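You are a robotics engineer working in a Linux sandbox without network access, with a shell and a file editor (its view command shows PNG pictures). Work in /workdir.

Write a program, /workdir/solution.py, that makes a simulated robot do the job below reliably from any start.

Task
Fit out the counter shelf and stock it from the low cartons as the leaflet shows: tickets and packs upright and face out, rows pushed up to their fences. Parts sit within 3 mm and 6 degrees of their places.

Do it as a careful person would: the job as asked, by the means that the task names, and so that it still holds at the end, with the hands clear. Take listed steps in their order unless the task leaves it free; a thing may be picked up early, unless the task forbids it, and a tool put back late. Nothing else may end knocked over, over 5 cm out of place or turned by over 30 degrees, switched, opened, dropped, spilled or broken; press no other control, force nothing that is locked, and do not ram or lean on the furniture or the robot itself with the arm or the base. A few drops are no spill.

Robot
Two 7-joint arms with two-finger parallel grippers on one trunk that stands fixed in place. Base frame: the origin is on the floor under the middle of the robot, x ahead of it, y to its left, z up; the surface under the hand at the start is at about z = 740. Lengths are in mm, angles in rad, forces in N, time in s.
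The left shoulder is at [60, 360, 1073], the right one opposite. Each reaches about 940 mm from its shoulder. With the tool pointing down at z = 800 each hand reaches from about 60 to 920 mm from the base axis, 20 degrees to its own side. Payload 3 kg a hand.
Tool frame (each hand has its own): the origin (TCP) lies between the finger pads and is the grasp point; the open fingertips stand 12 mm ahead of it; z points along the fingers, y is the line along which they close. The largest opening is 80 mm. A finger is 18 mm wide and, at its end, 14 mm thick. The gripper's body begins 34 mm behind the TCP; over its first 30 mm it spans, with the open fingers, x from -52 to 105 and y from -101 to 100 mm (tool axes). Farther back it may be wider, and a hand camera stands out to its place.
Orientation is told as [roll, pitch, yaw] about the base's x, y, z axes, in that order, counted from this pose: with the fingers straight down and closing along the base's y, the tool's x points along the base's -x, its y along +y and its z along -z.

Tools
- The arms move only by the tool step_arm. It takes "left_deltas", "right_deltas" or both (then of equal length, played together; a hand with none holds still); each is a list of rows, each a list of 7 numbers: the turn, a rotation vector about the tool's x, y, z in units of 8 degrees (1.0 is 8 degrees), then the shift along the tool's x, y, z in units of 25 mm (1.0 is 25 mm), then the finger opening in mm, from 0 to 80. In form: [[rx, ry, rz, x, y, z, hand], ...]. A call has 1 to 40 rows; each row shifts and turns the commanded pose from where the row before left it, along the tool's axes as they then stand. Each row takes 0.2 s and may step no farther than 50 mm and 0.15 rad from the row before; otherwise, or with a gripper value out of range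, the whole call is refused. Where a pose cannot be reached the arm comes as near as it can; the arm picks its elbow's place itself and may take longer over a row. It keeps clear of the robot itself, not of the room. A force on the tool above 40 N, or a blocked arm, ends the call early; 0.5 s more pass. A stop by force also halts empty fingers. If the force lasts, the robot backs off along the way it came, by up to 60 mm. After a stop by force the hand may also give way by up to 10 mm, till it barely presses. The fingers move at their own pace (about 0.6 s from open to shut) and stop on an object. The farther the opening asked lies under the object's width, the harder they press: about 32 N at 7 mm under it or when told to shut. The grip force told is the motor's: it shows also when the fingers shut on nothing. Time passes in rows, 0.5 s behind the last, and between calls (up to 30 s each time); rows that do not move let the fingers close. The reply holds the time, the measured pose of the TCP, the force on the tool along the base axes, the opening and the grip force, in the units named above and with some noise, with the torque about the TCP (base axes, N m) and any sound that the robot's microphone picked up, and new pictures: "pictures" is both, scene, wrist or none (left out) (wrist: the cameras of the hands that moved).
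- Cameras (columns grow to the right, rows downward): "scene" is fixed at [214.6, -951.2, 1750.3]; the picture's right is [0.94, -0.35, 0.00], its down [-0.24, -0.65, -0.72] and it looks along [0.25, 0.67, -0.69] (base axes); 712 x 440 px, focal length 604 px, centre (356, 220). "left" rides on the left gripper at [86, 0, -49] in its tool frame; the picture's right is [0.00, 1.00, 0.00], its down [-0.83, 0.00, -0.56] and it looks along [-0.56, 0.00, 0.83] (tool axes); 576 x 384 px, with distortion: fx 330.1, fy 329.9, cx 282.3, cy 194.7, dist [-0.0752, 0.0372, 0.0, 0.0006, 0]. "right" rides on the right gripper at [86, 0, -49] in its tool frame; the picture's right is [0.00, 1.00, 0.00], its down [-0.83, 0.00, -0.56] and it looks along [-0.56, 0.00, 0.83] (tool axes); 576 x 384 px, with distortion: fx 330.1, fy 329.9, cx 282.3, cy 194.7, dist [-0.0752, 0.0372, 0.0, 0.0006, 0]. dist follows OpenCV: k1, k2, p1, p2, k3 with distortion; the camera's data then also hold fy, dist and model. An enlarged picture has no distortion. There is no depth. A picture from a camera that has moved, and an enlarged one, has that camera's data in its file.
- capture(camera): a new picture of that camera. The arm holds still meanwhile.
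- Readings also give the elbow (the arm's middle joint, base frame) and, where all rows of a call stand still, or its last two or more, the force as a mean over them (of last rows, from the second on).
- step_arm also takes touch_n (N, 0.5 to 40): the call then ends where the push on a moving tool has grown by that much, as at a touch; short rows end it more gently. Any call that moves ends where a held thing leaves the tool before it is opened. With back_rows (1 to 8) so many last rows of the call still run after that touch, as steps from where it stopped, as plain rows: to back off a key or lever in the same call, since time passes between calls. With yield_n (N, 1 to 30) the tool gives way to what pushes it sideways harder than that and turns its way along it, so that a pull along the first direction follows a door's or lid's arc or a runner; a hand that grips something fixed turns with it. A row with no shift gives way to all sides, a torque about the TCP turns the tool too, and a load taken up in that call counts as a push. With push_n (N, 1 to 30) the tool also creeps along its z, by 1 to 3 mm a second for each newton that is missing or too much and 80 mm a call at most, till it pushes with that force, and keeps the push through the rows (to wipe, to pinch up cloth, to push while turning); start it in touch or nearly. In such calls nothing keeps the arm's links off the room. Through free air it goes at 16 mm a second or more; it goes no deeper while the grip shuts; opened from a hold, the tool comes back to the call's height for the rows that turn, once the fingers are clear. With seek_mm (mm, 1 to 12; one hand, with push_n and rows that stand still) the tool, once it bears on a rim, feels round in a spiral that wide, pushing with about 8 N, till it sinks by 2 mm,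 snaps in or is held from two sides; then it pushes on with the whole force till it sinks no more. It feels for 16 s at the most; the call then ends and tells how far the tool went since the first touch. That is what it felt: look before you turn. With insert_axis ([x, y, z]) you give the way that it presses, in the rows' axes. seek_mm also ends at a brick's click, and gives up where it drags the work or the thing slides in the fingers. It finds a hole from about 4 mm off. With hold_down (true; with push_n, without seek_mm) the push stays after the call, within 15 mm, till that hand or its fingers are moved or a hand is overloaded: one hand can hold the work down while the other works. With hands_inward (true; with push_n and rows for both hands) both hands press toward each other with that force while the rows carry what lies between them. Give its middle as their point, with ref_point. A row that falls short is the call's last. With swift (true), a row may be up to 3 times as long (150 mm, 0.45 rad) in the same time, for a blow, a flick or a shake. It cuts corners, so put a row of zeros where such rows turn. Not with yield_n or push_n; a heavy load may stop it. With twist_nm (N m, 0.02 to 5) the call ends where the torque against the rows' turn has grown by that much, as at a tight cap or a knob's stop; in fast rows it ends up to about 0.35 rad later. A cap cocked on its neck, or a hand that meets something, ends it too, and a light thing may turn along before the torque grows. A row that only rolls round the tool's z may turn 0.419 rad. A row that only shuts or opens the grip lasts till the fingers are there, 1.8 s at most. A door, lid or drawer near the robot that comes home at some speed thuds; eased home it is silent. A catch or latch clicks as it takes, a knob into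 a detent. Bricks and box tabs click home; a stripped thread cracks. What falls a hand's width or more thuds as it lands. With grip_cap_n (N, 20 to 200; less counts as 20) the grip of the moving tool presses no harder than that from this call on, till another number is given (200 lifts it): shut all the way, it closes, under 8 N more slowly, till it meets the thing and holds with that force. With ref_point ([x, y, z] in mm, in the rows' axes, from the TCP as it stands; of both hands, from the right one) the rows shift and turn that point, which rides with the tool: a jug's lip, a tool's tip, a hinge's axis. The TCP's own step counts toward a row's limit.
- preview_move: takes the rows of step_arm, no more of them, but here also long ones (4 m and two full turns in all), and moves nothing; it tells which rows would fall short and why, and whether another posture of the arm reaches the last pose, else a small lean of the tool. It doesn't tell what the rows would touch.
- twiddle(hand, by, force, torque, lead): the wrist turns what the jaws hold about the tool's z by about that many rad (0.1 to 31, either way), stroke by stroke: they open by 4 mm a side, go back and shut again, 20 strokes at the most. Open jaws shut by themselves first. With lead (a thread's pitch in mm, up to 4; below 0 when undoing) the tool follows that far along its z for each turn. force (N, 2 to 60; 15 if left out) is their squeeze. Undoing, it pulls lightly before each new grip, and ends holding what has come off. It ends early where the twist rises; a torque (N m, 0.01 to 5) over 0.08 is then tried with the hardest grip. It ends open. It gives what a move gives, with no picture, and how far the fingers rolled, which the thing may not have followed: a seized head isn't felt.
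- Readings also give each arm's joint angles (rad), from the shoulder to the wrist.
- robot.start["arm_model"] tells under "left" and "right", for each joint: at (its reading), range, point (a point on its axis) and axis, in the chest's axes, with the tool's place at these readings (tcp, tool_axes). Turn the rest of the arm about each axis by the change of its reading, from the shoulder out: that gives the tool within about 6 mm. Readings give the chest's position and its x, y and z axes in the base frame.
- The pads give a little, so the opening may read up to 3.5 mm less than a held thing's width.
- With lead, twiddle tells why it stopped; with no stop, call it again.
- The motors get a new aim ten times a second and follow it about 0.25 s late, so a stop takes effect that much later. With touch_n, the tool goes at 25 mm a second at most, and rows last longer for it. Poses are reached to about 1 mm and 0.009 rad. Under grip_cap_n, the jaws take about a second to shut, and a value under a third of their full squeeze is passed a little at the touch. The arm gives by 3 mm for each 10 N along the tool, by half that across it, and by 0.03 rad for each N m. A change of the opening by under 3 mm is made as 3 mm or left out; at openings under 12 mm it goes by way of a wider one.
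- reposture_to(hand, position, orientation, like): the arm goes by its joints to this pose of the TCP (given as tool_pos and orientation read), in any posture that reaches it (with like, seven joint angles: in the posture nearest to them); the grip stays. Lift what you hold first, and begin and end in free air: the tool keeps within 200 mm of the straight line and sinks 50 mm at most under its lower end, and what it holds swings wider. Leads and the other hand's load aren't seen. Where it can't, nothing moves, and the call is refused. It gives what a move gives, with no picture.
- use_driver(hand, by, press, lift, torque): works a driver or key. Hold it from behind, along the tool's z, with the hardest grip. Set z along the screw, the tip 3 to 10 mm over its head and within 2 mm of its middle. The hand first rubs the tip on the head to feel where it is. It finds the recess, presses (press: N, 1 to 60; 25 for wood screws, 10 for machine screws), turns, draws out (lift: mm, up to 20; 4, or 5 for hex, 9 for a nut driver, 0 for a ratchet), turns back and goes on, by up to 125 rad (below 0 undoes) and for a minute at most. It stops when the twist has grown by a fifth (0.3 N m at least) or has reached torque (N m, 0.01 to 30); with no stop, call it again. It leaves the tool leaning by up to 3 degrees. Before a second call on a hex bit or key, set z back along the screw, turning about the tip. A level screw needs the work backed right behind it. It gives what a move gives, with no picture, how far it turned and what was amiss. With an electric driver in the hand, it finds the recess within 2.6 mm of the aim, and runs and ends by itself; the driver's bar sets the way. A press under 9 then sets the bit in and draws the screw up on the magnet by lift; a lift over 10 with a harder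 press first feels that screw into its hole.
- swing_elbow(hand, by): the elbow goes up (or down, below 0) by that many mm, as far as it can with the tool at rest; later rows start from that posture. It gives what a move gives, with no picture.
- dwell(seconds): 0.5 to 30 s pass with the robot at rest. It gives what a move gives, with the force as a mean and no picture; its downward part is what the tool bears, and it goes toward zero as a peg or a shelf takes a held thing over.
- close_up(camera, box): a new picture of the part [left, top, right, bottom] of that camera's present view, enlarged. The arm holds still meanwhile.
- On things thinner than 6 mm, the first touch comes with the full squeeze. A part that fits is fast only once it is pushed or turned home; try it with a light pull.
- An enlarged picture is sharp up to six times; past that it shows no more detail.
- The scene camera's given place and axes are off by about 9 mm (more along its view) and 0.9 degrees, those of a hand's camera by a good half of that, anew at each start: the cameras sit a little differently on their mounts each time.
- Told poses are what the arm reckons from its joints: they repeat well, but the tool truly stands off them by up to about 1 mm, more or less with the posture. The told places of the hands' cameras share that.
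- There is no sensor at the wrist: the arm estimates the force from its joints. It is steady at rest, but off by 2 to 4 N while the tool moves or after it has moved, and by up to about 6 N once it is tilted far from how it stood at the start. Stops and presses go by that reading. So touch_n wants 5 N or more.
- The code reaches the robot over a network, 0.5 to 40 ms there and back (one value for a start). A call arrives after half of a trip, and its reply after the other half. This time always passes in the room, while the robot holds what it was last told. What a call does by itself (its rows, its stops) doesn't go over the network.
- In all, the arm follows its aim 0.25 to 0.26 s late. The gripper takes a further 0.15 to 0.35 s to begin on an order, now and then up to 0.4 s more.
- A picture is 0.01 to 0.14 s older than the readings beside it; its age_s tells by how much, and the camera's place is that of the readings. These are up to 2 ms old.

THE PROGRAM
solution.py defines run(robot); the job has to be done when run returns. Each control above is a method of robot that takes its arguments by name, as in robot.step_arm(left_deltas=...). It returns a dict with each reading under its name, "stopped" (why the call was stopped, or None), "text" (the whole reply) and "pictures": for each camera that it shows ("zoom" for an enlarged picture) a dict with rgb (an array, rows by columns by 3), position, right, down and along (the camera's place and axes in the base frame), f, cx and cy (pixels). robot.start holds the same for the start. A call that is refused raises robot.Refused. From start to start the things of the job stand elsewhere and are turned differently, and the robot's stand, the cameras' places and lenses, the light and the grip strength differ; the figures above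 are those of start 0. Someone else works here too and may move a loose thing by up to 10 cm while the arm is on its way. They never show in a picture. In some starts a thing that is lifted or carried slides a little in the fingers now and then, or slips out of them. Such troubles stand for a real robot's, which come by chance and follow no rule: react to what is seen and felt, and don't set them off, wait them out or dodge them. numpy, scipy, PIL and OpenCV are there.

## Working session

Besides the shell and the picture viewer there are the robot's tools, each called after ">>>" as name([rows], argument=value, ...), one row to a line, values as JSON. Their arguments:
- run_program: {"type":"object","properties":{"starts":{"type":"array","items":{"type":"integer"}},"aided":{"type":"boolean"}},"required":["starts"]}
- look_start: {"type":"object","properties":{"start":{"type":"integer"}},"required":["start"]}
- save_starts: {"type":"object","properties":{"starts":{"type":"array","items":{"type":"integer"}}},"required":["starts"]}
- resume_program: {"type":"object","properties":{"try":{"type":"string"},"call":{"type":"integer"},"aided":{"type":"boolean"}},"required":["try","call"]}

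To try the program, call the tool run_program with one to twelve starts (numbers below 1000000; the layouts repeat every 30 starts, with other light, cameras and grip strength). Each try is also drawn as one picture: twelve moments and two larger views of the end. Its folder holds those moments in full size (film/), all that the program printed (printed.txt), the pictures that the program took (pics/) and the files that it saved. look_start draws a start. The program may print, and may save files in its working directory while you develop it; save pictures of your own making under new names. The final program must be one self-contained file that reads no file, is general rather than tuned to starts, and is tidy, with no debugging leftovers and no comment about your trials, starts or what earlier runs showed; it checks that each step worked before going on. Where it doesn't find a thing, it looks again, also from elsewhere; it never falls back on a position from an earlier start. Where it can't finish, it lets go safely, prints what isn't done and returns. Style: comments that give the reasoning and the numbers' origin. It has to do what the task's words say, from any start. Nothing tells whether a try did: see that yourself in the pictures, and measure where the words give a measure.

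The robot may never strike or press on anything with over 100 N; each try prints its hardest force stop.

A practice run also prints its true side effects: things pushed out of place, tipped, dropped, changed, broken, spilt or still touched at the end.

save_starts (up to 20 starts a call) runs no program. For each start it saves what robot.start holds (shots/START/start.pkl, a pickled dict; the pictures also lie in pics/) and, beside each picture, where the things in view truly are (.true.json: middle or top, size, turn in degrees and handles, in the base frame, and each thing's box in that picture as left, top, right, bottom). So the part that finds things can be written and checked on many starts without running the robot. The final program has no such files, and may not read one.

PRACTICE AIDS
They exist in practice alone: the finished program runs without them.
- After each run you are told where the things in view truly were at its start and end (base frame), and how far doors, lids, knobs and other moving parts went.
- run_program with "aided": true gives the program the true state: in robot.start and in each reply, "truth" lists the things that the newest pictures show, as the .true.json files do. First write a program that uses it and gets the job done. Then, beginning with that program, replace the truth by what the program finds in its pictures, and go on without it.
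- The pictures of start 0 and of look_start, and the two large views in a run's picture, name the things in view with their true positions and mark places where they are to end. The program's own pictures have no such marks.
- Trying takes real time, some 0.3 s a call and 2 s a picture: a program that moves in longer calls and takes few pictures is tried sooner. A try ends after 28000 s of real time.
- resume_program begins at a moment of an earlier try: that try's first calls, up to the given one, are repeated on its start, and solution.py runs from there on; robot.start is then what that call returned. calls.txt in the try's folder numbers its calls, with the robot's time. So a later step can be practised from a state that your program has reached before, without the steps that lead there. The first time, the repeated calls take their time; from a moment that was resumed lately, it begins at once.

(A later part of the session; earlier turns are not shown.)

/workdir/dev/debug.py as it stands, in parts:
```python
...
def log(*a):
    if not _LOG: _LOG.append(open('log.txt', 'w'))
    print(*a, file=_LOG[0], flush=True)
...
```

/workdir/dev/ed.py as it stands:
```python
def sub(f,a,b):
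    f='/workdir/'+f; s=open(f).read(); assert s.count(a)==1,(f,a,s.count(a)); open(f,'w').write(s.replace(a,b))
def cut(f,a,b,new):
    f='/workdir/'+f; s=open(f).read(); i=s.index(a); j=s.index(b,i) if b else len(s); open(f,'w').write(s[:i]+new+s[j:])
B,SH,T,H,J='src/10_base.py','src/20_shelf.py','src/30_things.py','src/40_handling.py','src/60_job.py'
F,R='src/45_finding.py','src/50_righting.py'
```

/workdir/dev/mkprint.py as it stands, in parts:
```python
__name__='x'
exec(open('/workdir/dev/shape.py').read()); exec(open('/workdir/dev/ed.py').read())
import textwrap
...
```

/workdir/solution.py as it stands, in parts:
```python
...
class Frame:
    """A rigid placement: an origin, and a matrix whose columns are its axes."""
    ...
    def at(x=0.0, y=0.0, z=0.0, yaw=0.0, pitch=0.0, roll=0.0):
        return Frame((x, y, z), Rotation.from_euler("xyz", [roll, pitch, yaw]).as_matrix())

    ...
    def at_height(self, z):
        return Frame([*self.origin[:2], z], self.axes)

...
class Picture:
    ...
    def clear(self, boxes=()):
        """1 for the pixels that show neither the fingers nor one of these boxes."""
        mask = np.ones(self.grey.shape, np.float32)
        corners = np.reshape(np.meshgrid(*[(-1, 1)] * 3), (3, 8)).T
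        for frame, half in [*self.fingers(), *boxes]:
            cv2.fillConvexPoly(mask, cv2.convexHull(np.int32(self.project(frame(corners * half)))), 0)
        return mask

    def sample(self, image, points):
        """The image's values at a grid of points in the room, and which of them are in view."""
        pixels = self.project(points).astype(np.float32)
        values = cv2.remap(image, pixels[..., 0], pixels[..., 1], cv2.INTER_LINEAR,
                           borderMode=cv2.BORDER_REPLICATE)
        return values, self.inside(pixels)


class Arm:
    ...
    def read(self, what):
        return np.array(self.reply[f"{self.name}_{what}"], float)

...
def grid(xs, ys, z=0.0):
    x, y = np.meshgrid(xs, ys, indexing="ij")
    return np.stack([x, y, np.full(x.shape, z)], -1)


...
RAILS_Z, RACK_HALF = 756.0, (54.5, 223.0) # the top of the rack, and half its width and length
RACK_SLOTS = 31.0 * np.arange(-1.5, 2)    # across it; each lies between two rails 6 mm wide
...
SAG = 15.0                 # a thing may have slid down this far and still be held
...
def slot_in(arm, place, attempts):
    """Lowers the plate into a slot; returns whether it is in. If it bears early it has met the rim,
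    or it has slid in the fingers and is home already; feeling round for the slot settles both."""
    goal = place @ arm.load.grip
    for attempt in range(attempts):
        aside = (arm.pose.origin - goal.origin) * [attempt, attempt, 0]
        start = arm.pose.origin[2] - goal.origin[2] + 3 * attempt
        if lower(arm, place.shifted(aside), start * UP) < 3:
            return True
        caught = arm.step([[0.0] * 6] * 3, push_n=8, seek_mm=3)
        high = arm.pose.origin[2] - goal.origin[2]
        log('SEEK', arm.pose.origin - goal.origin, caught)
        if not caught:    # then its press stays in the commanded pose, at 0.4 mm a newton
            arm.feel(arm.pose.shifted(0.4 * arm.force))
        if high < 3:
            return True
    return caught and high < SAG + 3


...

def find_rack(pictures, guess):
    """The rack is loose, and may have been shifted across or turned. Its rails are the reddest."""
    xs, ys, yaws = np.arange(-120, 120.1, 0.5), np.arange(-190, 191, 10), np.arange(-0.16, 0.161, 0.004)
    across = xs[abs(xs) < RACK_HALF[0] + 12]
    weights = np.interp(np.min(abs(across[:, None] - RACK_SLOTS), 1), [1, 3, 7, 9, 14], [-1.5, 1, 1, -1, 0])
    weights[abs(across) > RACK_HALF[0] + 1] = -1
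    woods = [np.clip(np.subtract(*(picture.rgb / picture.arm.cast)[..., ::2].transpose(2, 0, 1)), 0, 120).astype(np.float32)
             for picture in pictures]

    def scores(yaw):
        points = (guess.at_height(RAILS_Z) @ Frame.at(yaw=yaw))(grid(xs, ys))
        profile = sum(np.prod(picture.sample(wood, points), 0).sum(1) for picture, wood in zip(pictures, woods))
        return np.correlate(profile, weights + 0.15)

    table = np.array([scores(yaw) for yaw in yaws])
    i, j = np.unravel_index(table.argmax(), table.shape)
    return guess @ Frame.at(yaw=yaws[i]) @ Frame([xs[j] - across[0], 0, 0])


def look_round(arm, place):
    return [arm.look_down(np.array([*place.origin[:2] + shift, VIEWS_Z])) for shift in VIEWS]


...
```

```bash
cd /workdir && sed -n 288,368p src/60_job.py; cat dev/debug.py dev/resume.py
```

```text
        if fits and not stray.failures % 2 and self.pass_back(kind, facing(kind, frame), carton):
            return
        if carton:
            # Rolling it up takes the whole carton: the pack's foot has to lie in the middle of it.
            way = carton.axes[:, 1] * np.sign(carton.axes[:, 1] @ frame.axes[:, 2])
            shift = (carton.origin + (kind.height / 2 + 8) * way * (not fits) - middle.origin) * [1, 1, 0]
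            if fits and self.clear_out(Frame(middle.origin, carton.axes), 125) or self.clear_out(carton, 170):
                return
            if np.linalg.norm(shift) > 12:
                press(arm, kind, middle.origin + kind.thickness / 2 * UP, heading(frame))
                turn = Frame.at(yaw=wrap(carton.yaw + np.pi / 2 - heading(frame), np.pi))
                return drag(arm, Frame(arm.pose.origin + shift, turn.axes @ arm.pose.axes))
        if fits or self.on_shelf(middle):
            raise Trouble("there is no room to take it")
        roll_up(arm, kind, frame)
        self.use(None)

    def drag_free(self, kind, frame):
        """Drags a lying plate to the nearest place on the rack where there is room to take it, and
        turns it in line with the rack on the way."""
        middle, boxes, rack = frame([0, 0, -kind.height / 2]), self.obstacles(), self.rack
        turn = wrap(rack.yaw - heading(frame), np.pi)
        outline = [[0, y, z] for y in np.linspace(-0.47, 0.47, 20) * kind.length for z in (-5, 5 - kind.height)]

        def lying(shift, share=1):
            return Frame.at(*(middle + share * shift)[:2], RAILS_Z + kind.thickness / 2, heading(frame) + share * turn,
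                            np.sign(lean_of(frame)) * np.pi / 2) @ Frame([0, 0, kind.height / 2])

        def will_do(shift, spare):
            x, y, _ = self.shelf.inverse()(middle + shift)
            way = np.vstack([lying(shift, share)(outline) for share in np.linspace(0, 1, 20)])
            return (abs(x - RACK_X) < 48 and abs(y) < SHELF_HALF and not depth_in(way, self.boxes())
                    and edge_grip(self.arms, kind, lying(shift), boxes, spare))

        shifts = sorted(grid(np.r_[-200:-40:20, -40:61:5], [-60, -20, 0, 20, 60]).reshape(-1, 3), key=np.linalg.norm)
        shift = next((shift for spare in (5, 1) for shift in shifts[3:] if will_do(shift, spare)), None)
        if shift is None or middle[2] < RACK_Z:
            return False
        arm = self.active
        press(arm, kind, middle, heading(frame))
        drag(arm, Frame(arm.pose.origin + shift, Frame.at(yaw=turn).axes @ arm.pose.axes))
        return True

    def right_plate(self, kind, frame, stray):
        """One move toward standing a plate in the rack again. After a failure another is tried first."""
        arm, steepness = self.active, abs(wrap(lean_of(frame), np.pi))

        def swing(*thing):
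            return steepness < 1.45 and pull_up(arm, *thing, self.homes[kind], self.obstacles())

        if steepness < 0.9:
            moves = [swing, lambda *thing: shove(arm, *thing, self.boxes())]
        elif steepness < 1.15:
            moves = [swing, self.drag_free]
        else:
            moves = [self.pass_back, self.drag_free, swing]
        if not any(move(kind, facing(kind, frame)) for move in np.roll(moves, -stray.failures)):
            raise Trouble("there is no room to take it")

    def stands_again(self, kind, frame):
        """Whether a thing stands upright about here; if so it is noted for taking."""
        arm = self.use(self.worker(frame))
        guess = Frame.at(*frame.origin, heading(frame))
        frame = inspect(arm, kind, guess, (10, 25))
        if not frame or abs(guess.inverse()(frame.origin)[0]) > 5 + kind.thickness / 4:
            return False
        if kind.is_pack:
            floors = np.array([CARTON_Z, RAILS_Z, DECK_Z] if self.between_cartons(frame) else [CARTON_Z])
            frame = frame.at_height(min(floors + kind.height, key=lambda z: abs(z - 2 - frame.origin[2])))
        else:
            frame = frame.shifted(gauge(arm, kind, frame)[1] * UP)
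        self.forget(kind, frame)
        self.standing.insert(0, Thing(kind, frame, True))
        return True

    def fell_into_slot(self, kind, last):
        """Whether a plate stands in the slot that it was over, of the rack or of the shelf."""
        slots = [self.homes[kind], *(self.shelf @ seat_of(*step) for step in STEPS if step[0] is kind)]
        return any(overlaps(kind, slot, last) and self.stands_again(kind, slot) for slot in slots)

    def neighbour(self, kind, frame):

# ---- development wrapper (not part of the final program)
import pickle as _pk, time as _tm
np.set_printoptions(precision=2, suppress=True, linewidth=200)
_LOG = []
def log(*a):
    if not _LOG: _LOG.append(open('log.txt', 'w'))
    print(*a, file=_LOG[0], flush=True)
class Spy:
    def __init__(s, robot):
        s.r = robot; s.start = robot.start; s.Refused = robot.Refused; s.n = 0; s.truths = []; s.truth = robot.start.get('truth')
    def __getattr__(s, name):
        f = getattr(s.r, name)
        def g(**k):
            r = f(**k); s.n += 1
            if r.get('truth'): s.truth = r['truth']
            if r.get('pictures'): s.truths = s.truths[-5:]+[r.get('truth') or []]
            if name == 'step_arm':
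                for h in ('left', 'right'):
                    if h + '_deltas' in k:
                        o = {a: b for a, b in k.items() if 'deltas' not in a}
                        extra = [l for l in r['text'].split('\n') if not l.startswith(('left_', 'right_', 'chest', 'clock', 'left joints', 'right joints', 'head', 'stops so'))]
                        log(f"   #{s.n} t{r['clock']} {h[0]} n{len(k[h+'_deltas'])} {r[h+'_tool_pos']} {r[h+'_orientation']} F{r[h+'_contact_force']} w{r[h+'_grip_width']}/{k[h+'_deltas'][-1][6]:.0f} g{r[h+'_grip_force']}", o or '', ' '.join(extra)[:230])
            else: log(f"   #{s.n} {name}", r.get(k.get('hand','')+'_joint angles'))
            return r
        return g
_look = Arm.look
def _look2(self):
    p = _look(self); keep(p); return p
def keep(p, data=None):
    a = p.arm
    data = dict(data or a.reply['pictures'][a.name]); data['rgb'] = cv2.imencode('.png', np.asarray(data['rgb'], np.uint8))[1]
    _pk.dump(dict(pic=data, arm=a.name, cast=a.cast, mount=a.mount, bleed=getattr(a, 'bleed', 0.2), shelf=a.shelf and (a.shelf.origin, a.shelf.axes), truth=a.robot.truth,
                  read={k: v for k, v in a.reply.items() if k not in ('pictures', 'text', 'truth')}), open(f'p{a.robot.n:03d}.pkl', 'wb'))
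Arm.look = _look2

_NAMES={'divider':'lane','long fence':'long','short fence':'short'}
def _true(arm, kind, near):
    nm=_NAMES.get(kind.name,kind.name.split()[0])
    T=[t for t in (arm.robot.truth or []) if t['name'].startswith(nm) and np.linalg.norm(t['centre']-near)<60]
    return min(T,key=lambda t:np.linalg.norm(t['centre']-near)) if T else None
def true_of(arm, kind, frame):
    c=frame([0,0,-kind.height/2]); t=_true(arm,kind,c)
    return t and f"err {c-t['centre']} yaw {t['yaw']+90} tilt {t['tilt']}"
def held(arm, kind, tag):
    f=arm.pose@arm.load.grip.inverse()@Frame([0,0,-kind.height/2]); t=_true(arm,kind,f.origin)
    log('HELD',tag,arm.robot.n,kind.name,t and f"{f.inverse()(t['centre'])} tilt {t['tilt']}")
def lane(arm, kind):
    log('LANE',[(x['name'][:3],arm.shelf.inverse()(x['centre']).round(1).tolist(),x['yaw'],x['tilt']) for x in arm.robot.truth or [] if x['name'][:4]==kind.name[:4] and abs(x['centre'][1]-arm.shelf.origin[1])<200])
def located(arm, kind, last, boxes, found):
    n=arm.robot.n; nm=_NAMES.get(kind.name,kind.name.split()[0])
    T={tuple(t['centre']):t for tr in arm.robot.truths[-5:] for t in tr if t['name'].startswith(nm)}
    T=[t for t in T.values() if t['tilt']>8 or all(np.linalg.norm(t['centre']-b[0].origin)>12 for b in boxes)]
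    t=min(T,key=lambda t:np.linalg.norm((t['centre']-last.origin)[:2])) if T else None
    if t and t['tilt']<8 and np.linalg.norm((t['centre']-last.origin)[:2])>150: t=None
    _pk.dump(dict(kind=kind.name,last=(last.origin,last.axes),boxes=[(f.origin,f.axes,h) for f,h in boxes],truth=t),open(f'loc{n:04d}.pk','wb'))
    s,f=found[0]; e=Rotation.from_matrix(f.axes).as_euler('ZXY',True)
    msg=f"  L{n} {s:.2f}/{found[1][0] if found[1:] else 0:.2f} {f.origin.round().astype(int)} {e.round().astype(int)} "+(f"err {(f.origin-t['centre']).round().astype(int)} y{t['yaw']+90:.0f} t{t['tilt']}" if t else '')
    log(msg); print(f' L{n}:t{t["tilt"] if t else None}'+('?' if not t or np.linalg.norm(f.origin-t['centre'])>9 else ''),end='')
_run=run
def run(robot): _run(Spy(robot))
def surveyed(job):
    T={tuple(t['centre']):t for tr in job.robot.truths[-2:] for t in tr}
    for k,f,s in job.standing:
        nm=_NAMES.get(k.name,k.name.split()[0]); c=f([0,0,-k.height/2])
        e=min((c-t['centre'] for t in T.values() if t['name'].startswith(nm)),key=np.linalg.norm,default=None)
        log('SURVEY',k.name,s,c,e)
# ---- resume harness: RESUME=(run dir, call) set before this file
import glob as _gl
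def resumed(robot):
    robot = Spy(robot)
    pics = {}
    for h in ('left', 'right'):
        r = robot.r.capture(camera=h); pics[h] = r['pictures'][h]
    robot.start = dict(robot.start); robot.start.update({k: v for k, v in r.items() if k != 'pictures'}); robot.start['pictures'] = pics
    robot.n = RESUME[1] + 2
    job = Job(robot)
    for f in sorted(_gl.glob(f'/workdir/runs/{RESUME[0]}/p*.pkl')):
        k = _pk.load(open(f, 'rb')); a = job.arms[k['arm'] == 'right']
        if k['shelf']: a.mount, a.bleed, a.shelf = k['mount'], k['bleed'], Frame(*k['shelf'])
        a.cast=k.get('cast',np.ones(3))
    for a in job.arms: a.opening = min(80, a.width) if a.read('grip_force') < 5 else 0
    job.shelf = job.arms[1].shelf; job.rack=(job.shelf @ Frame([RACK_X, 0, 0])).at_height(RACK_Z)
    return job
def after_plates(robot):
    global RESUME
    RESUME=min([('048_start76',267),('048_start77',315),('048_start78',265),('048_start79',232)],key=lambda r:np.linalg.norm(np.subtract(_pk.load(open(f'/workdir/runs/{r[0]}/p{r[1]}.pkl','rb'))['read']['right_tool_pos'],robot.start['right_tool_pos'])))
    job=resumed(robot)
    job.placed={(x,y):(k,seat_of(k,x,y)) for k,x,y in STEPS[:10]}
    return job
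```

View /workdir/start0/pics/000_scene.png

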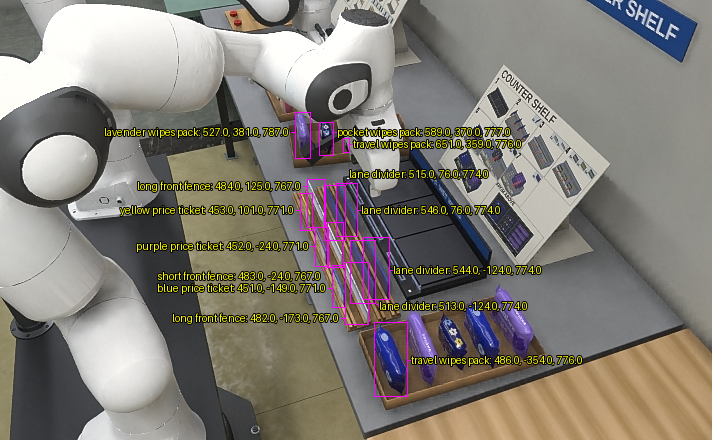

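```bash
cd /workdir && grep -n "log(\|held(\|lane(arm\|true_of\|located(\|surveyed(\|print(" src/*.py | cut -c1-170; ls runs | tail -8
```

```text
src/30_things.py:83:        off = np.log(rgb + 8) - np.log(shade + 8)
src/30_things.py:85:        brighter = np.log(rgb + 8).mean(-1) - np.log(np.float32(colour) + 8).mean()
src/30_things.py:105:    shades = np.log(picture.sample(picture.rgb, frame(grid([-0.5, 0, 0.5], ys)))[0].mean(0) + 8)
src/40_handling.py:34:        log('see', kind.name, arm.robot.n, round(score, 2), seen.origin, round(np.degrees(seen.yaw), 1), true_of(arm, kind, seen))
src/40_handling.py:49:        log('placed', arm.robot.n, round(score, 2), (place.inverse() @ seen).origin, true_of(arm, kind, seen))
src/40_handling.py:56:    log('GAUGE', kind.name, round(across[0] - high * slopes[0], 1), round(high, 1))
src/40_handling.py:95:    log('touch', arm.pose.origin - goal.origin)
src/40_handling.py:136:        log('SEEK', arm.pose.origin - goal.origin, caught)
src/45_finding.py:213:        log('way', way.axes[:, 1].round(1), way.axes[:, 2].round(1), round(marks, 2))
src/45_finding.py:245:    located(pictures[0].arm, kind, last, boxes, found)
src/50_righting.py:73:    log('TIP', np.degrees(lean), np.degrees(felt), high)
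src/60_job.py:141:        surveyed(self)
src/60_job.py:285:            log('CARTON', score, carton.origin, np.degrees(carton.yaw))
src/60_job.py:386:        log('PROPPED', high - CARTON_Z - kind.height)
src/60_job.py:394:        log('GAP', gap, other and other.kind.name)
src/60_job.py:450:            held(arm, kind, 'carried')
src/60_job.py:481:            log('row', arm.robot.n, round(score, 2), off.origin, round(np.degrees(off.yaw), 1))
src/60_job.py:485:        lane(arm, kind)
src/60_job.py:510:        log('pushed', arm.pose.origin - tips(back, low).origin)
src/60_job.py:571:                log('ASTRAY', astray); print('\n', self.robot.n, astray.kind.name, astray, end=';')
src/60_job.py:580:                log('TROUBLE', trouble); 'stood up' in str(trouble) or print('', self.robot.n, trouble, end=';')
src/60_job.py:588:            log('=====', kind.name, x, y)
src/60_job.py:609:                print(f"Not done: the {kind.name} at ({x:.0f}, {y:.0f}) on the shelf:",
056_start79
057_start79
058_start79
059_start79
060_start84
060_start85
060_start86
060_start87
```

```bash
cd /workdir && cat dev/ev12.py dev/ld.py dev/mo.py dev/lg2.sh dev/exp19.py; cat runs/060_start8?/printed.txt | cut -c1-400
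```

```text
__name__='x'
exec(open('/workdir/dev/ev8.py').read())
import time
E=[]
for f in files(['04','060']):
    k=pickle.load(open(f,'rb'))
    if 'pack' in k['kind']: continue
    try: ps,kind,last,boxes,t=case(f)
    except Exception as e: continue
    d=f.rsplit('/',1)[0]; n=int(f[-7:-3]); T=pickle.load(open(f'{d}/p{n:03d}.pkl','rb'))['truth'] or []
    for m in (2,4,6,8):
        try: T+=pickle.load(open(f'{d}/p{n-m:03d}.pkl','rb'))['truth'] or []
        except: pass
    sh=ps[0].arm.shelf
    r=find_rack(ps,(sh@Frame([RACK_X,0,0])).at_height(RACK_Z))
    P=np.array(list({tuple(x['centre']) for x in T if 'pack' not in x['name'] and x['tilt']<1 and sh.inverse()(x['centre'])[0]<-50 and x['centre'][2]<776})).reshape(-1,3)
    x=r.inverse()(P)[:,0]; e=x-RACK_SLOTS[np.argmin(abs(x[:,None]-RACK_SLOTS),1)]
    if len(e):
        E.append(abs(e).max())
        if E[-1]>1.8: print(f,r.origin.round(),round(np.degrees(r.yaw),1),e.round(1),P[:,1],last.origin.round())
print(len(E),np.percentile(E,[50,90]))
import sys,glob,pickle; sys.path.insert(0,'/workdir')
from solution import *
import types
def load(f):
    k=pickle.load(open(f,'rb')); d=k['pic']; d['rgb']=cv2.imdecode(d['rgb'],1)
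    a=types.SimpleNamespace(mount=k['mount'],cast=k.get('cast',np.ones(3)),shelf=Frame(*k['shelf']),width=k['read'][k['arm']+'_grip_width'],name=k['arm'])
    p=Picture(d,a); p.truth=k['truth']; return p
if __name__=='__main__':
  for n in (36,49):
    p=load(f'/workdir/runs/060_start86/p{n:03d}.pkl')
    xs=np.arange(-64,65,2.)
    v=p.sample(p.rgb,Frame.at(385.5,0,756)(grid(xs,np.arange(182,200,2.))))[0].mean(1)
    print(n,p.eye.round(),' '.join(f'{x:.0f}:{a:.0f}' for x,a in zip(xs,v[:,0]-v[:,2])))
    ys=np.arange(195,235,2.)
    print([(y,int(a)) for y,a in zip(ys,(lambda v:v[:,0]-v[:,2])(p.sample(p.rgb,Frame.at(385.5,0,756)(grid([21,10],ys)))[0].mean(0)))])
import sys,glob,cv2,pickle,numpy as np
d=sys.argv[1]; cols=int(sys.argv[2]); ims=[]
for n in sys.argv[3:]:
    if '/' in n: d=n; continue
    im=cv2.imdecode(pickle.load(open(f'{d}/p{int(n):03d}.pkl','rb'))['pic']['rgb'],1); im=cv2.resize(im[::-1,::-1,::-1],(576,384)).copy(); cv2.putText(im,n,(5,375),0,.7,(0,255,255),2); ims.append(im)
while len(ims)%cols: ims.append(0*ims[0])
cv2.imwrite('view/a.jpg',np.vstack([np.hstack(ims[i:i+cols]) for i in range(0,len(ims),cols)]),[1,92])
#!/bin/sh
dev/lg.sh $1 $2 $3 125 | sed 's/ g[0-9.]* / /; s/{touch_n: /T/; s/\[-\?0\.0[0-9]*,-\?0\.0[0-9]*,/[/' | grep -v "^row\|^LANE\|reposture"
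RESUME=('056_start79',298)
def run(robot):
    job=resumed(robot)
    job.placed={(x,y):(k,seat_of(k,x,y)) for k,x,y in STEPS[:12]}
    job.strays.append(Stray(TRAVEL,Frame.at(447,-246,900)))
    job.standing.append(Thing(LAVENDER,Frame.at(446,-52,842,-np.pi/2),True)); job.survey(True,(0,0))
    todo=[]
    DROP['test']=lambda arm: bool(todo) and todo.pop()
    for kind,x,y in STEPS[12:]:
        todo[:]=[kind is not TRAVEL]; DROP["tilt"]=(.15,.4) if kind is LAVENDER else (.45,.7)
        p=job.do(kind,x,y)
        if p: print('FAILED',p); break
ATTEMPTS=3; MOVES=7

 99 divider drop; L114:t110 L129:t111 L144:t111 L163:t109 L184:t109 L207:t108FAILED it has fallen and could not be stood up

 118 long fence drop; L133:t48
 181 short fence drop; L194:t90
 252 long fence drop; L271:t90
 332 blue ticket drop; L345:t90
 387 blue ticket it slipped out of the fingers; L400:t90 450 it did not go into its slot;
 458 blue ticket it was put back;FAILED it did not go into its slot

 42 divider drop; L57:t35
 62 divider the fingers did not close on it;
 69 divider the fingers did not get round it; L80:t35 L94:t4?
 99 divider the fingers did not close on it; L118:t4?
 129 divider the fingers did not close on it;FAILED the fingers did not close on it

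 42 divider drop;
 137 long fence drop; L156:t90
 215 short fence drop; L234:t90 L255:t90 264 the fingers did not get round it; L284:t90 L305:t90 312 the fingers did not get round it;FAILED it has fallen and could not be stood up
```

```bash
cd /workdir && cat > build.sh <<'E'
#!/bin/sh
# ./build.sh [debug]
cd /workdir
if [ -n "$1" ]; then cat src/*.py dev/debug.py > solution.py
else cat src/*.py | grep -v '^ *\(log\|held\|lane\|located\|surveyed\)(' > solution.py; fi
python3 -m py_compile solution.py
E
cat > /tmp/e.py <<'E'
exec(open('/workdir/dev/ed.py').read())
cut(F,'def find_rack','def look_round','''def find_rack(pictures, guess, boxes):
    """The rack is loose, and may have been shifted across or turned. Its rails are the reddest
    thing in view; they repeat, so the match that is nearer to the guess is preferred."""
    xs, ys, yaws = np.arange(-110, 110.1, 0.5), np.arange(-190, 191, 10), np.arange(-0.12, 0.121, 0.004)
    across = xs[abs(xs) < RACK_HALF[0] + 12]
    weights = np.interp(np.min(abs(across[:, None] - RACK_SLOTS), 1), [1, 3, 7, 9, 14], [-1.5, 1, 1, -1, 0])
    weights[abs(across) > RACK_HALF[0] + 1] = -1
    maps = [np.dstack([np.clip(picture.rgb / picture.arm.cast @ [1, 0, -1], 0, 120), picture.clear(boxes)])
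            for picture in pictures]

    def scores(yaw):
        points = (guess.at_height(RAILS_Z) @ Frame.at(yaw=yaw))(grid(xs, ys))
        values, inside = map(np.hstack, zip(*(picture.sample(image, points) for picture, image in zip(pictures, maps))))
        seen = inside * values[..., 1]
        return np.correlate(np.sum(values[..., 0] * seen, 1) / (seen.sum(1) + 10), weights + 0.15) / len(across)

    shifts = xs[:1 - len(across)] - across[0]
    table = np.array([scores(yaw) - 0.05 * np.hypot(shifts, 100 * yaw) for yaw in yaws])
    i, j = np.unravel_index(table.argmax(), table.shape)
    log('RACK', table.max(), shifts[j], yaws[i])
    return guess @ Frame.at(yaw=yaws[i]) @ Frame([shifts[j], 0, 0]) if table.max() > 0 else guess


''')
sub(H,'''    for attempt in range(attempts):
        aside''','''    sank = False
    for attempt in range(attempts):
        aside''')
sub(H,'''        if high < 3:
            return True
    return caught and high < SAG + 3''','''        if high < 3:
            return True
        sank = sank or caught
    return high < (SAG + 3 if sank else 7)      # the lowest rim is 9 mm over its slot's floor''')
E
python3 /tmp/e.py; cat dev/ev8.py; grep -n "SEEK" -B3 -A1 runs/060_start85/log.txt | tail -22 | cut -c1-330
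```

```text
# offline evaluation of locate on saved loc datasets: ev8.py RUN:N ... | GLOB
exec(open('/workdir/dev/load.py').read())
import time,os
def log(*a): pass
def draw(p,kind,f,col):
    c=np.reshape(np.meshgrid(*[(-1,1)]*3),(3,8)).T; px=p.project(f(c*[kind.thickness/2,kind.length/2,kind.height/2]))
    for i in range(8):
        for j in range(i):
            if np.sum(c[i]!=c[j])==1: cv2.line(p.im,tuple(np.int32(px[i]*8)),tuple(np.int32(px[j]*8)),col,1,cv2.LINE_AA,3)
def case(f):
    d=os.path.dirname(f); n=int(f[-7:-3]); st=pickle.load(open(f,'rb')); kind=[k for k in KINDS if k.name==st['kind']][0]
    ns=sorted(int(os.path.basename(g)[1:-4]) for g in glob.glob(d+'/p*.pkl')); ns=[k for k in ns if k<=n][-5:]
    return [load(d,k) for k in ns],kind,Frame(*st['last']),[(Frame(o,a),h) for o,a,h in st['boxes']],st['truth']
def files(args):
    out=[]
    for a in args:
        r,_,n=a.partition(':'); out+=sorted(glob.glob(f'runs/{r}*/loc{int(n):04d}.pk' if n else f'runs/{r}*/loc*.pk'))
    return out
if __name__=='__main__':
  ims=[]
  for f in files(sys.argv[1:]):
    ps,kind,last,boxes,t=case(f)
    F=poses_of(ps,kind,last,boxes); s,m=F[0]
    if not kind.is_pack: m=right_way(ps,kind,settled(kind,m),last)
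    e=Rotation.from_matrix(m.axes).as_euler('ZXY',True)
    print(f[5:8],f.split('start')[1][:-3],kind.name[:8],f'{s:.2f}/{F[1][0] if F[1:] else 0:.2f}',m.origin.round().astype(int),e.round().astype(int),t and f"err {(m.origin-t['centre']).round().astype(int)} y{t['yaw']+90:.0f} t{t['tilt']}")
    for i,p in enumerate([ps[0],ps[0],ps[1]]):
        ft=features(p,kind,boxes)
        p.im=p.rgb.astype(np.uint8) if i==0 else np.uint8(np.dstack([ft[...,0]*255,ft[...,0]*255,ft[...,0]*155+100*(1-ft[...,1])]))
        draw(p,kind,m,(255,0,0)); ims.append(p.im[::-1,::-1])
  sheet(ims[:9],3)
496-   #367 t724.5 r n10 [394.0, -158.9, 792.8] [0.003, 0.0, 1.597] F[-0.5, -0.2, 0.7] w3.1/0 g35.3 {'touch_n': 5.5} stopped in row 5 (right hand): the force on the tool changed by as much as was asked; the commanded pose now lies on the row's line, as far along as the tool got
497-touch [0.03 0.31 9.58]
498-   #368 t727.0 r n3 [394.6, -159.1, 783.5] [-0.002, -0.009, 1.596] F[0.6, 0.2, 1.0] w3.1/0 g34.7 {'push_n': 8, 'seek_mm': 3} the right tool went since the first touch: [0.3, -0.3, -8.5] stopped in row 3 (right hand): it sank and bears again, or is held from two sides; the commanded pose is now the measured one
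499:SEEK [0.63 0.11 0.28] stopped in row 3 (right hand): it sank and bears again, or is held from two sides; the commanded pose is now the measured one
500-   #369 t728.1 r n2 [394.5, -159.1, 783.5] [-0.002, -0.009, 1.596] F[0.5, 0.3, 1.1] w12.1/12 g0.1  
--
595-   #445 t890.2 l n10 [540.6, 130.7, 799.7] [0.0, 0.0, -1.569] F[0.1, -0.1, 0.4] w3.1/0 g34.4 {'touch_n': 5.5} stopped in row 8 (left hand): the force on the tool changed by as much as was asked; the commanded pose now lies on the row's line, as far along as the tool got
596-touch [0.53 0.4  6.19]
597-   #446 t897.2 l n3 [538.6, 130.6, 800.0] [0.019, -0.005, -1.571] F[1.6, -0.9, 0.5] w3.1/0 g34.7 {'push_n': 8, 'seek_mm': 3} the left tool went since the first touch: [-1.9, 0.0, 0.0] stopped in row 3 (left hand): it sank and bears again, or is held from two sides; the commanded pose is now the measured one
598:SEEK [-1.47  0.3   6.49] stopped in row 3 (left hand): it sank and bears again, or is held from two sides; the commanded pose is now the measured one
599-   #447 t898.1 l n2 [538.9, 130.6, 802.5] [0.0, -0.002, -1.569] F[2.5, -0.3, 0.3] w3.1/0 g35.0 {'touch_n': 7} 
600-   #448 t899.4 l n7 [539.4, 131.0, 799.9] [0.0, -0.002, -1.569] F[2.6, 1.4, 0.6] w3.1/0 g34.4 {'touch_n': 5.5} stopped in row 4 (left hand): the force on the tool changed by as much as was asked; the commanded pose now lies on the row's line, as far along as the tool got
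601-touch [0.8  0.4  6.39]
602-   #449 t916.4 l n3 [541.6, 130.2, 799.5] [-0.012, 0.0, -1.588] F[-7.9, -2.7, 11.2] w3.1/0 g35.4 {'push_n': 8, 'seek_mm': 3} the left tool went since the first touch: [2.4, -0.7, -0.4]
603:SEEK [ 1.53 -0.1   5.99] None
604-   #450 t917.1 l n1 [540.6, 131.0, 799.7] [-0.007, -0.002, -1.585] F[-0.4, -1.8, -1.0] w3.1/0 g34.7  
--
609-   #454 t926.2 l n11 [394.9, -134.7, 797.4] [0.004, -0.002, -1.541] F[-0.5, 0.8, 0.6] w3.1/0 g35.3 {'touch_n': 5.5} stopped in row 3 (left hand): the force on the tool changed by as much as was asked; the commanded pose now lies on the row's line, as far along as the tool got
610-touch [ 0.1  -0.33 16.01]
611-   #455 t943.8 l n3 [399.0, -134.8, 789.1] [0.004, -0.007, -1.557] F[-0.4, 1.7, 7.2] w3.1/0 g34.8 {'push_n': 8, 'seek_mm': 3} the left tool went since the first touch: [3.2, 0.0, -0.3]
612:SEEK [ 4.2  -0.43  7.71] None
613-   #456 t944.5 l n1 [397.7, -134.2, 789.3] [0.0, 0.0, -1.545] F[0.8, 0.2, 1.1] w3.1/0 g35.0  
```

```bash
cd /workdir && head -20 dev/load.py && sed -i 's/at_height(RACK_Z))$/at_height(RACK_Z),boxes)/' dev/ev12.py && sed -i 's/^import time$/import time\ndef log(*a): global LAST; LAST=a/; s/last.origin.round())$/last.origin.round(),np.round(LAST[1:],2))/; s/E.append(abs(e).max())/E.append(abs(e).max()); S.append(LAST[1:])/; s/^E=\[\]/E=[]; S=[]/' dev/ev12.py && echo 'print(np.percentile(S,[0,10,50,90,100],axis=0))' >> dev/ev12.py && ./build.sh d && time python3 dev/ev12.py 2>&1 | cut -c1-220
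```

```text
import pickle,glob,sys,types
import numpy as np,cv2
np.set_printoptions(precision=2,suppress=True,linewidth=200)
for f in sorted(glob.glob('/workdir/src/*.py')): exec(compile(open(f).read(),f,'exec'))
def load(d,n):
    k=pickle.load(open(f'{d}/p{int(n):03d}.pkl','rb')); data=dict(k['pic']); data['rgb']=cv2.imdecode(data['rgb'],1)
    a=types.SimpleNamespace(name=k['arm'],side=1 if k['arm']=='left' else -1,mount=k['mount'],bleed=k['bleed'],shelf=k['shelf'] and Frame(*k['shelf']),width=k['read'][k['arm']+'_grip_width'],cast=k.get('cast'))
    p=Picture(data,a); p.k=k
    if a.cast is None and int(n)>24: a.cast=cast_of(d,a.name)
    return p
def index(d): return pickle.load(open(d+'/index.pk','rb'))
def sheet(ims,cols,name='view/a.jpg'):
    h=max(i.shape[0] for i in ims); w=max(i.shape[1] for i in ims)
    ims=[np.pad(np.clip(i if i.ndim==3 else np.dstack([i]*3),0,255).astype(np.uint8),((0,h-i.shape[0]+2),(0,w-i.shape[1]+2),(0,0))) for i in ims]
    while len(ims)%cols: ims.append(0*ims[0])
    cv2.imwrite(name,np.vstack([np.hstack(ims[i:i+cols]) for i in range(0,len(ims),cols)])[...,::-1],[1,92])
import functools
@functools.lru_cache(None)
def cast_of(d,h):
    P=[p for p in [load(d,f[-7:-4]) for f in sorted(glob.glob(d+'/p*.pkl'))[:10]] if p.arm.name==h]; p=P[4]
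runs/043_start69/loc0047.pk [449.  51. 746.] -0.0 [-2.  -1.1 -1.1 -1.1 -2.  -1.3 -1.1 -1.2 -1.2] [-92. -44. -43.  57. -68. 206.  57. 182. 157.] [497. 158. 866.] [5.96 2.   0.  ]
runs/044_start66/loc0047.pk [344.  50. 746.] -0.6 [ 1.5  0.   1.8  2.3  0.  -0.5  0.9  0.9  0.3] [190. -37. 163. 214. -36. -84.  65.  65. -60.] [364. 164. 878.] [ 4.56  0.   -0.01]
runs/044_start66/loc0094.pk [346.  50. 746.] -1.5 [1.7 2.4 2.7 2.  2.4 1.7] [ 65. -37. -84. -60. -36.  65.] [394. 164. 876.] [ 5.24  2.   -0.03]
runs/044_start66/loc0150.pk [344.  50. 746.] -0.8 [1.9 1.1 1.2 1.1] [-60.  64. -85.  65.] [376. -38. 782.] [ 7.92  0.5  -0.02]
runs/044_start69/loc0092.pk [446.  51. 746.] 0.2 [-1.6 -2.1 -1.8 -1.6] [-43.  56. -93. -43.] [459. 158. 877.] [ 6.24 -1.    0.  ]
runs/045_start66/loc0093.pk [343.  50. 746.] -0.9 [2.1 2.  0.9 1.3 2.8 2. ] [190.  65. -60. -84. 213.  65.] [388. -37. 867.] [ 7.24 -0.5  -0.02]
runs/045_start69/loc0099.pk [447.  51. 746.] 0.4 [-2.4 -2.2 -1.3 -2.  -1.4 -2. ] [-93. -69.  56. -43. 181. -43.] [526. 201. 761.] [7.41 0.   0.01]
runs/046_start66/loc0158.pk [344.  50. 746.] -0.9 [1.9 0.8 2.5 0.8] [190.  65. 213. -60.] [388. -38. 873.] [ 6.62  0.5  -0.02]
runs/046_start66/loc0173.pk [344.  50. 746.] -0.9 [1.9 0.8 2.5 0.8] [190.  65. 213. -60.] [357. -36. 757.] [ 5.97  0.5  -0.02]
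runs/046_start66/loc0188.pk [344.  50. 746.] -1.1 [1.3 0.8 1.9 1.2] [190.  65. 213. -60.] [357. -65. 757.] [ 7.03  0.5  -0.02]
runs/046_start69/loc0314.pk [447.  51. 746.] 0.2 [-2.2 -1.3] [-69. 182.] [430.  59. 754.] [10.95  0.5   0.  ]
runs/047_start66/loc0160.pk [341.  50. 746.] -0.8 [1.8 2.  2.  1.2] [-60.  64.  64. -85.] [388. -37. 867.] [ 7.69 -2.5  -0.02]
runs/047_start66/loc0180.pk [341.  50. 746.] -0.8 [1.8 2.  2.  1.2] [-60.  64.  64. -85.] [388. -33. 758.] [ 7.96 -2.5  -0.02]
runs/047_start66/loc0537.pk [329.  50. 746.] 1.0 [1.2 1.9 1.6] [187.  61. 211.] [342. -63. 874.] [  9.02 -15.     0.02]
runs/047_start68/loc0135.pk [391.  49. 746.] -3.3 [1.9 1.  0.5 1.3 1.2 2.5] [ 146. -130. -104.   19.   21.  168.] [401. -84. 881.] [ 5.88 -3.   -0.06]
runs/047_start68/loc0215.pk [392.  49. 746.] -3.3 [1.5 1.5 1.2 1.  1.9 1.2] [-104.  115.   19. -130.  146.   21.] [426. -86. 758.] [ 6.3  -2.   -0.06]
runs/047_start73/loc0099.pk [446. 150. 746.] -1.7 [-1.3 -1.9 -1.6 -1.4 -1.4] [ 56.   9.  34. 159. 158.] [469. 257. 758.] [ 5.87 -0.5  -0.03]
runs/047_start73/loc0109.pk [446. 150. 746.] -1.7 [-1.3 -1.9 -1.6 -1.4 -1.4] [ 56.   9.  34. 159. 158.] [638. 207. 884.] [ 3.6  -0.5  -0.03]
runs/047_start73/loc0279.pk [446. 150. 746.] -1.5 [-2.4 -0.3 -1.4 -1.4] [  9. 307. 159. 158.] [630. 256. 780.] [ 3.42 -0.5  -0.03]
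runs/047_start73/loc0314.pk [446. 150. 746.] -1.7 [-1.9 -0.4 -0.4 -0.2] [  9. 159. 158. 284.] [433. 307. 868.] [ 5.15 -0.5  -0.03]
runs/047_start74/loc0325.pk [378.  99. 746.] -1.5 [-1.9 -0.3] [-53. 197.] [489. 374. 761.] [  8.6  -17.5   -0.03]
runs/047_start74/loc0426.pk [379. 100. 746.] -4.8 [-31.1] [229.] [423. -33. 750.] [  7.5  -16.    -0.08]
runs/047_start74/loc0441.pk [373. 101. 746.] -6.4 [-31.7] [231.] [415. -32. 750.] [  7.57 -22.    -0.11]
runs/047_start74/loc0456.pk [366. 102. 746.] -6.8 [-27.9] [233.] [406. -32. 750.] [  6.13 -29.    -0.12]
186 [0.81 1.87]
[[  3.23 -41.    -0.12]
 [  5.15 -18.25  -0.06]
 [  8.06  -1.    -0.03]
 [ 11.24   2.75   0.01]
 [ 12.85  14.     0.07]]
real	2m20.769s
user	2m4.221s
sys	0m1.577s
```

```bash
cd /workdir && cat dev/lg.sh; grep "  L[0-9]" runs/060_start84/log.txt; dev/lg2.sh 060_start84 115 119; dev/lg2.sh 060_start84 130 134;  dev/lg2.sh 060_start84 145 153; python3 dev/mo.py runs/060_start84 2 106 108
```

```text
#!/bin/sh
# lg.sh RUN FROM TO
sed -n "/#$2 /,/#$3 /p" runs/$1/log.txt | grep -v "^way\|^SURVEY\|^=====\|0\.59[0-9]*, .*w[78][0-9.]*/80\|0\.6[0-9]*, .*w[78][0-9.]*/80" | sed 's/ t[0-9.]* / /; s/stopped in row \([0-9]*\) ([a-z ]*): the force on the tool changed.*/TOUCH\1/; s/; the commanded.*//; s/^   //; s/'"'"'//g; s/, /,/g' | cut -c1-${4:-150}
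  L114 0.61/0.00 [403 -90 753] [ -3   0 -68] err [1 0 1] y-2 t110
  L129 0.78/0.00 [ 393 -110  752] [ -6   0 -67] err [0 0 0] y-6 t111
  L144 0.79/0.23 [ 385 -110  752] [ -7   0 -67] err [1 0 0] y-7 t111
  L163 0.84/0.21 [ 385 -129  752] [ -6   0 111] err [0 1 1] y-6 t109
  L184 0.85/0.00 [ 384 -149  751] [ -7   0 -69] err [1 1 0] y-7 t109
  L207 0.79/0.00 [ 384 -167  751] [ -7  -1 -70] err [1 0 0] y-7 t108
#115 r n18 [403.0,-89.8,871.0] [-0.045] F[0.6,-0.6,2.0] w37.4/37  
#116 r n3 [403.1,-91.0,777.1] [-0.053] F[-0.2,-1.4,3.4] w37.4/37 T7} 
#117 r n13 [402.8,-90.8,769.8] [-0.054] F[-0.1,-0.9,2.0] w37.4/37 T5.5} TOUCH6
#118 r n9 [389.2,-110.9,771.1] [-0.086] F[2.6,2.6,3.0] w37.4/37 {push_n: 5} 
#119 r n6 [388.0,-111.0,789.7] [-0.086] F[0.8,-0.7,0.3] w37.4/37  
#130 r n19 [393.0,-109.8,870.8] [-0.108] F[-0.9,-0.6,0.1] w37.1/37  
#131 r n3 [392.3,-110.2,776.4] [-0.1] F[-0.1,-1.2,3.2] w37.1/37 T7} 
#132 r n13 [392.8,-110.1,769.8] [-0.1] F[-0.3,-0.5,0.6] w37.1/37 T5.5} TOUCH6
#133 r n4 [383.4,-110.4,770.1] [-0.089] F[2.0,0.2,5.6] w37.1/37 {push_n: 5} 
#134 r n6 [382.5,-110.6,787.9] [-0.089] F[-0.8,-0.6,0.2] w37.1/37  
#145 r n19 [384.6,-110.3,871.0] [-0.12] F[0.2,1.3,0.8] w37.1/37  
#146 r n3 [384.7,-110.2,775.9] [-0.121] F[-1.4,0.6,1.0] w37.1/37 T7} 
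#147 r n13 [385.4,-110.3,769.2] [-0.121] F[1.4,-0.5,1.9] w37.1/37 T5.5} TOUCH6
#148 r n7 [385.5,-129.9,768.5] [-0.089] F[0.8,1.6,4.9] w37.1/37 {push_n: 5} 
#149 r n6 [384.8,-130.5,787.7] [-0.089] F[-0.5,0.8,-0.2] w37.1/37  
see divider 151 0.29 [ 365.4  -107.33  802.  ] -5.8 err [-19.6   22.67  23.  ] yaw -6.0 tilt 109
```

View /workdir/view/a.jpg

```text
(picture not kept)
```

```bash
cd /workdir && dev/lg2.sh 060_start86 57 70; python3 dev/mo.py runs/060_start86 2 49 51
```

```text
  L57 0.66/0.00 [419 101 779] [ 0  0 39] err [ 3 -1  3] y0 t35
#58 l n8 [432.5,101.1,847.4] [-1.58] F[-2.2,1.9,-1.1] w21.7/22  
#59 l n1 [431.7,102.6,812.9] [-1.571] F[-1.3,-0.2,-1.2] w21.7/22 T7} 
#60 l n5 [434.1,101.4,804.0] [-1.572] F[-0.7,1.2,-1.3] w21.7/22 T5.5} 
#61 l n26 [401.2,101.8,803.2] [-1.572] F[-0.4,1.3,-1.1] w21.3/22 T8} TOUCH26
#62 l n2 [401.2,101.9,803.2] [-1.572] F[1.7,0.7,-1.3] w0.0/0 {grip_cap_n: 200} 
ASTRAY the fingers did not close on it
#63 l n9 [401.4,101.9,900.0] [-1.574] F[-1.2,1.1,-1.4] w3.8/4  
see divider 65 0.48 [437.17 101.15 802.  ] -0.1 err [ 2.17 -0.85  0.  ] yaw 0.0 tilt 5
see divider 67 0.45 [437.16 101.34 802.  ] -0.1 err [ 2.16 -0.66  0.  ] yaw 0.0 tilt 5
#68 l n7 [436.1,117.6,856.6] [-1.569] F[-0.8,-0.2,-1.9] w13.3/13  
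#69 l n2 [435.6,116.3,802.5] [-1.571] F[0.0,-0.2,2.2] w14.3/13 T8} TOUCH2
ASTRAY the fingers did not get round it
#70 l n9 [436.5,116.7,898.9] [-1.569] F[-0.2,2.2,-3.0] w13.3/14  
```

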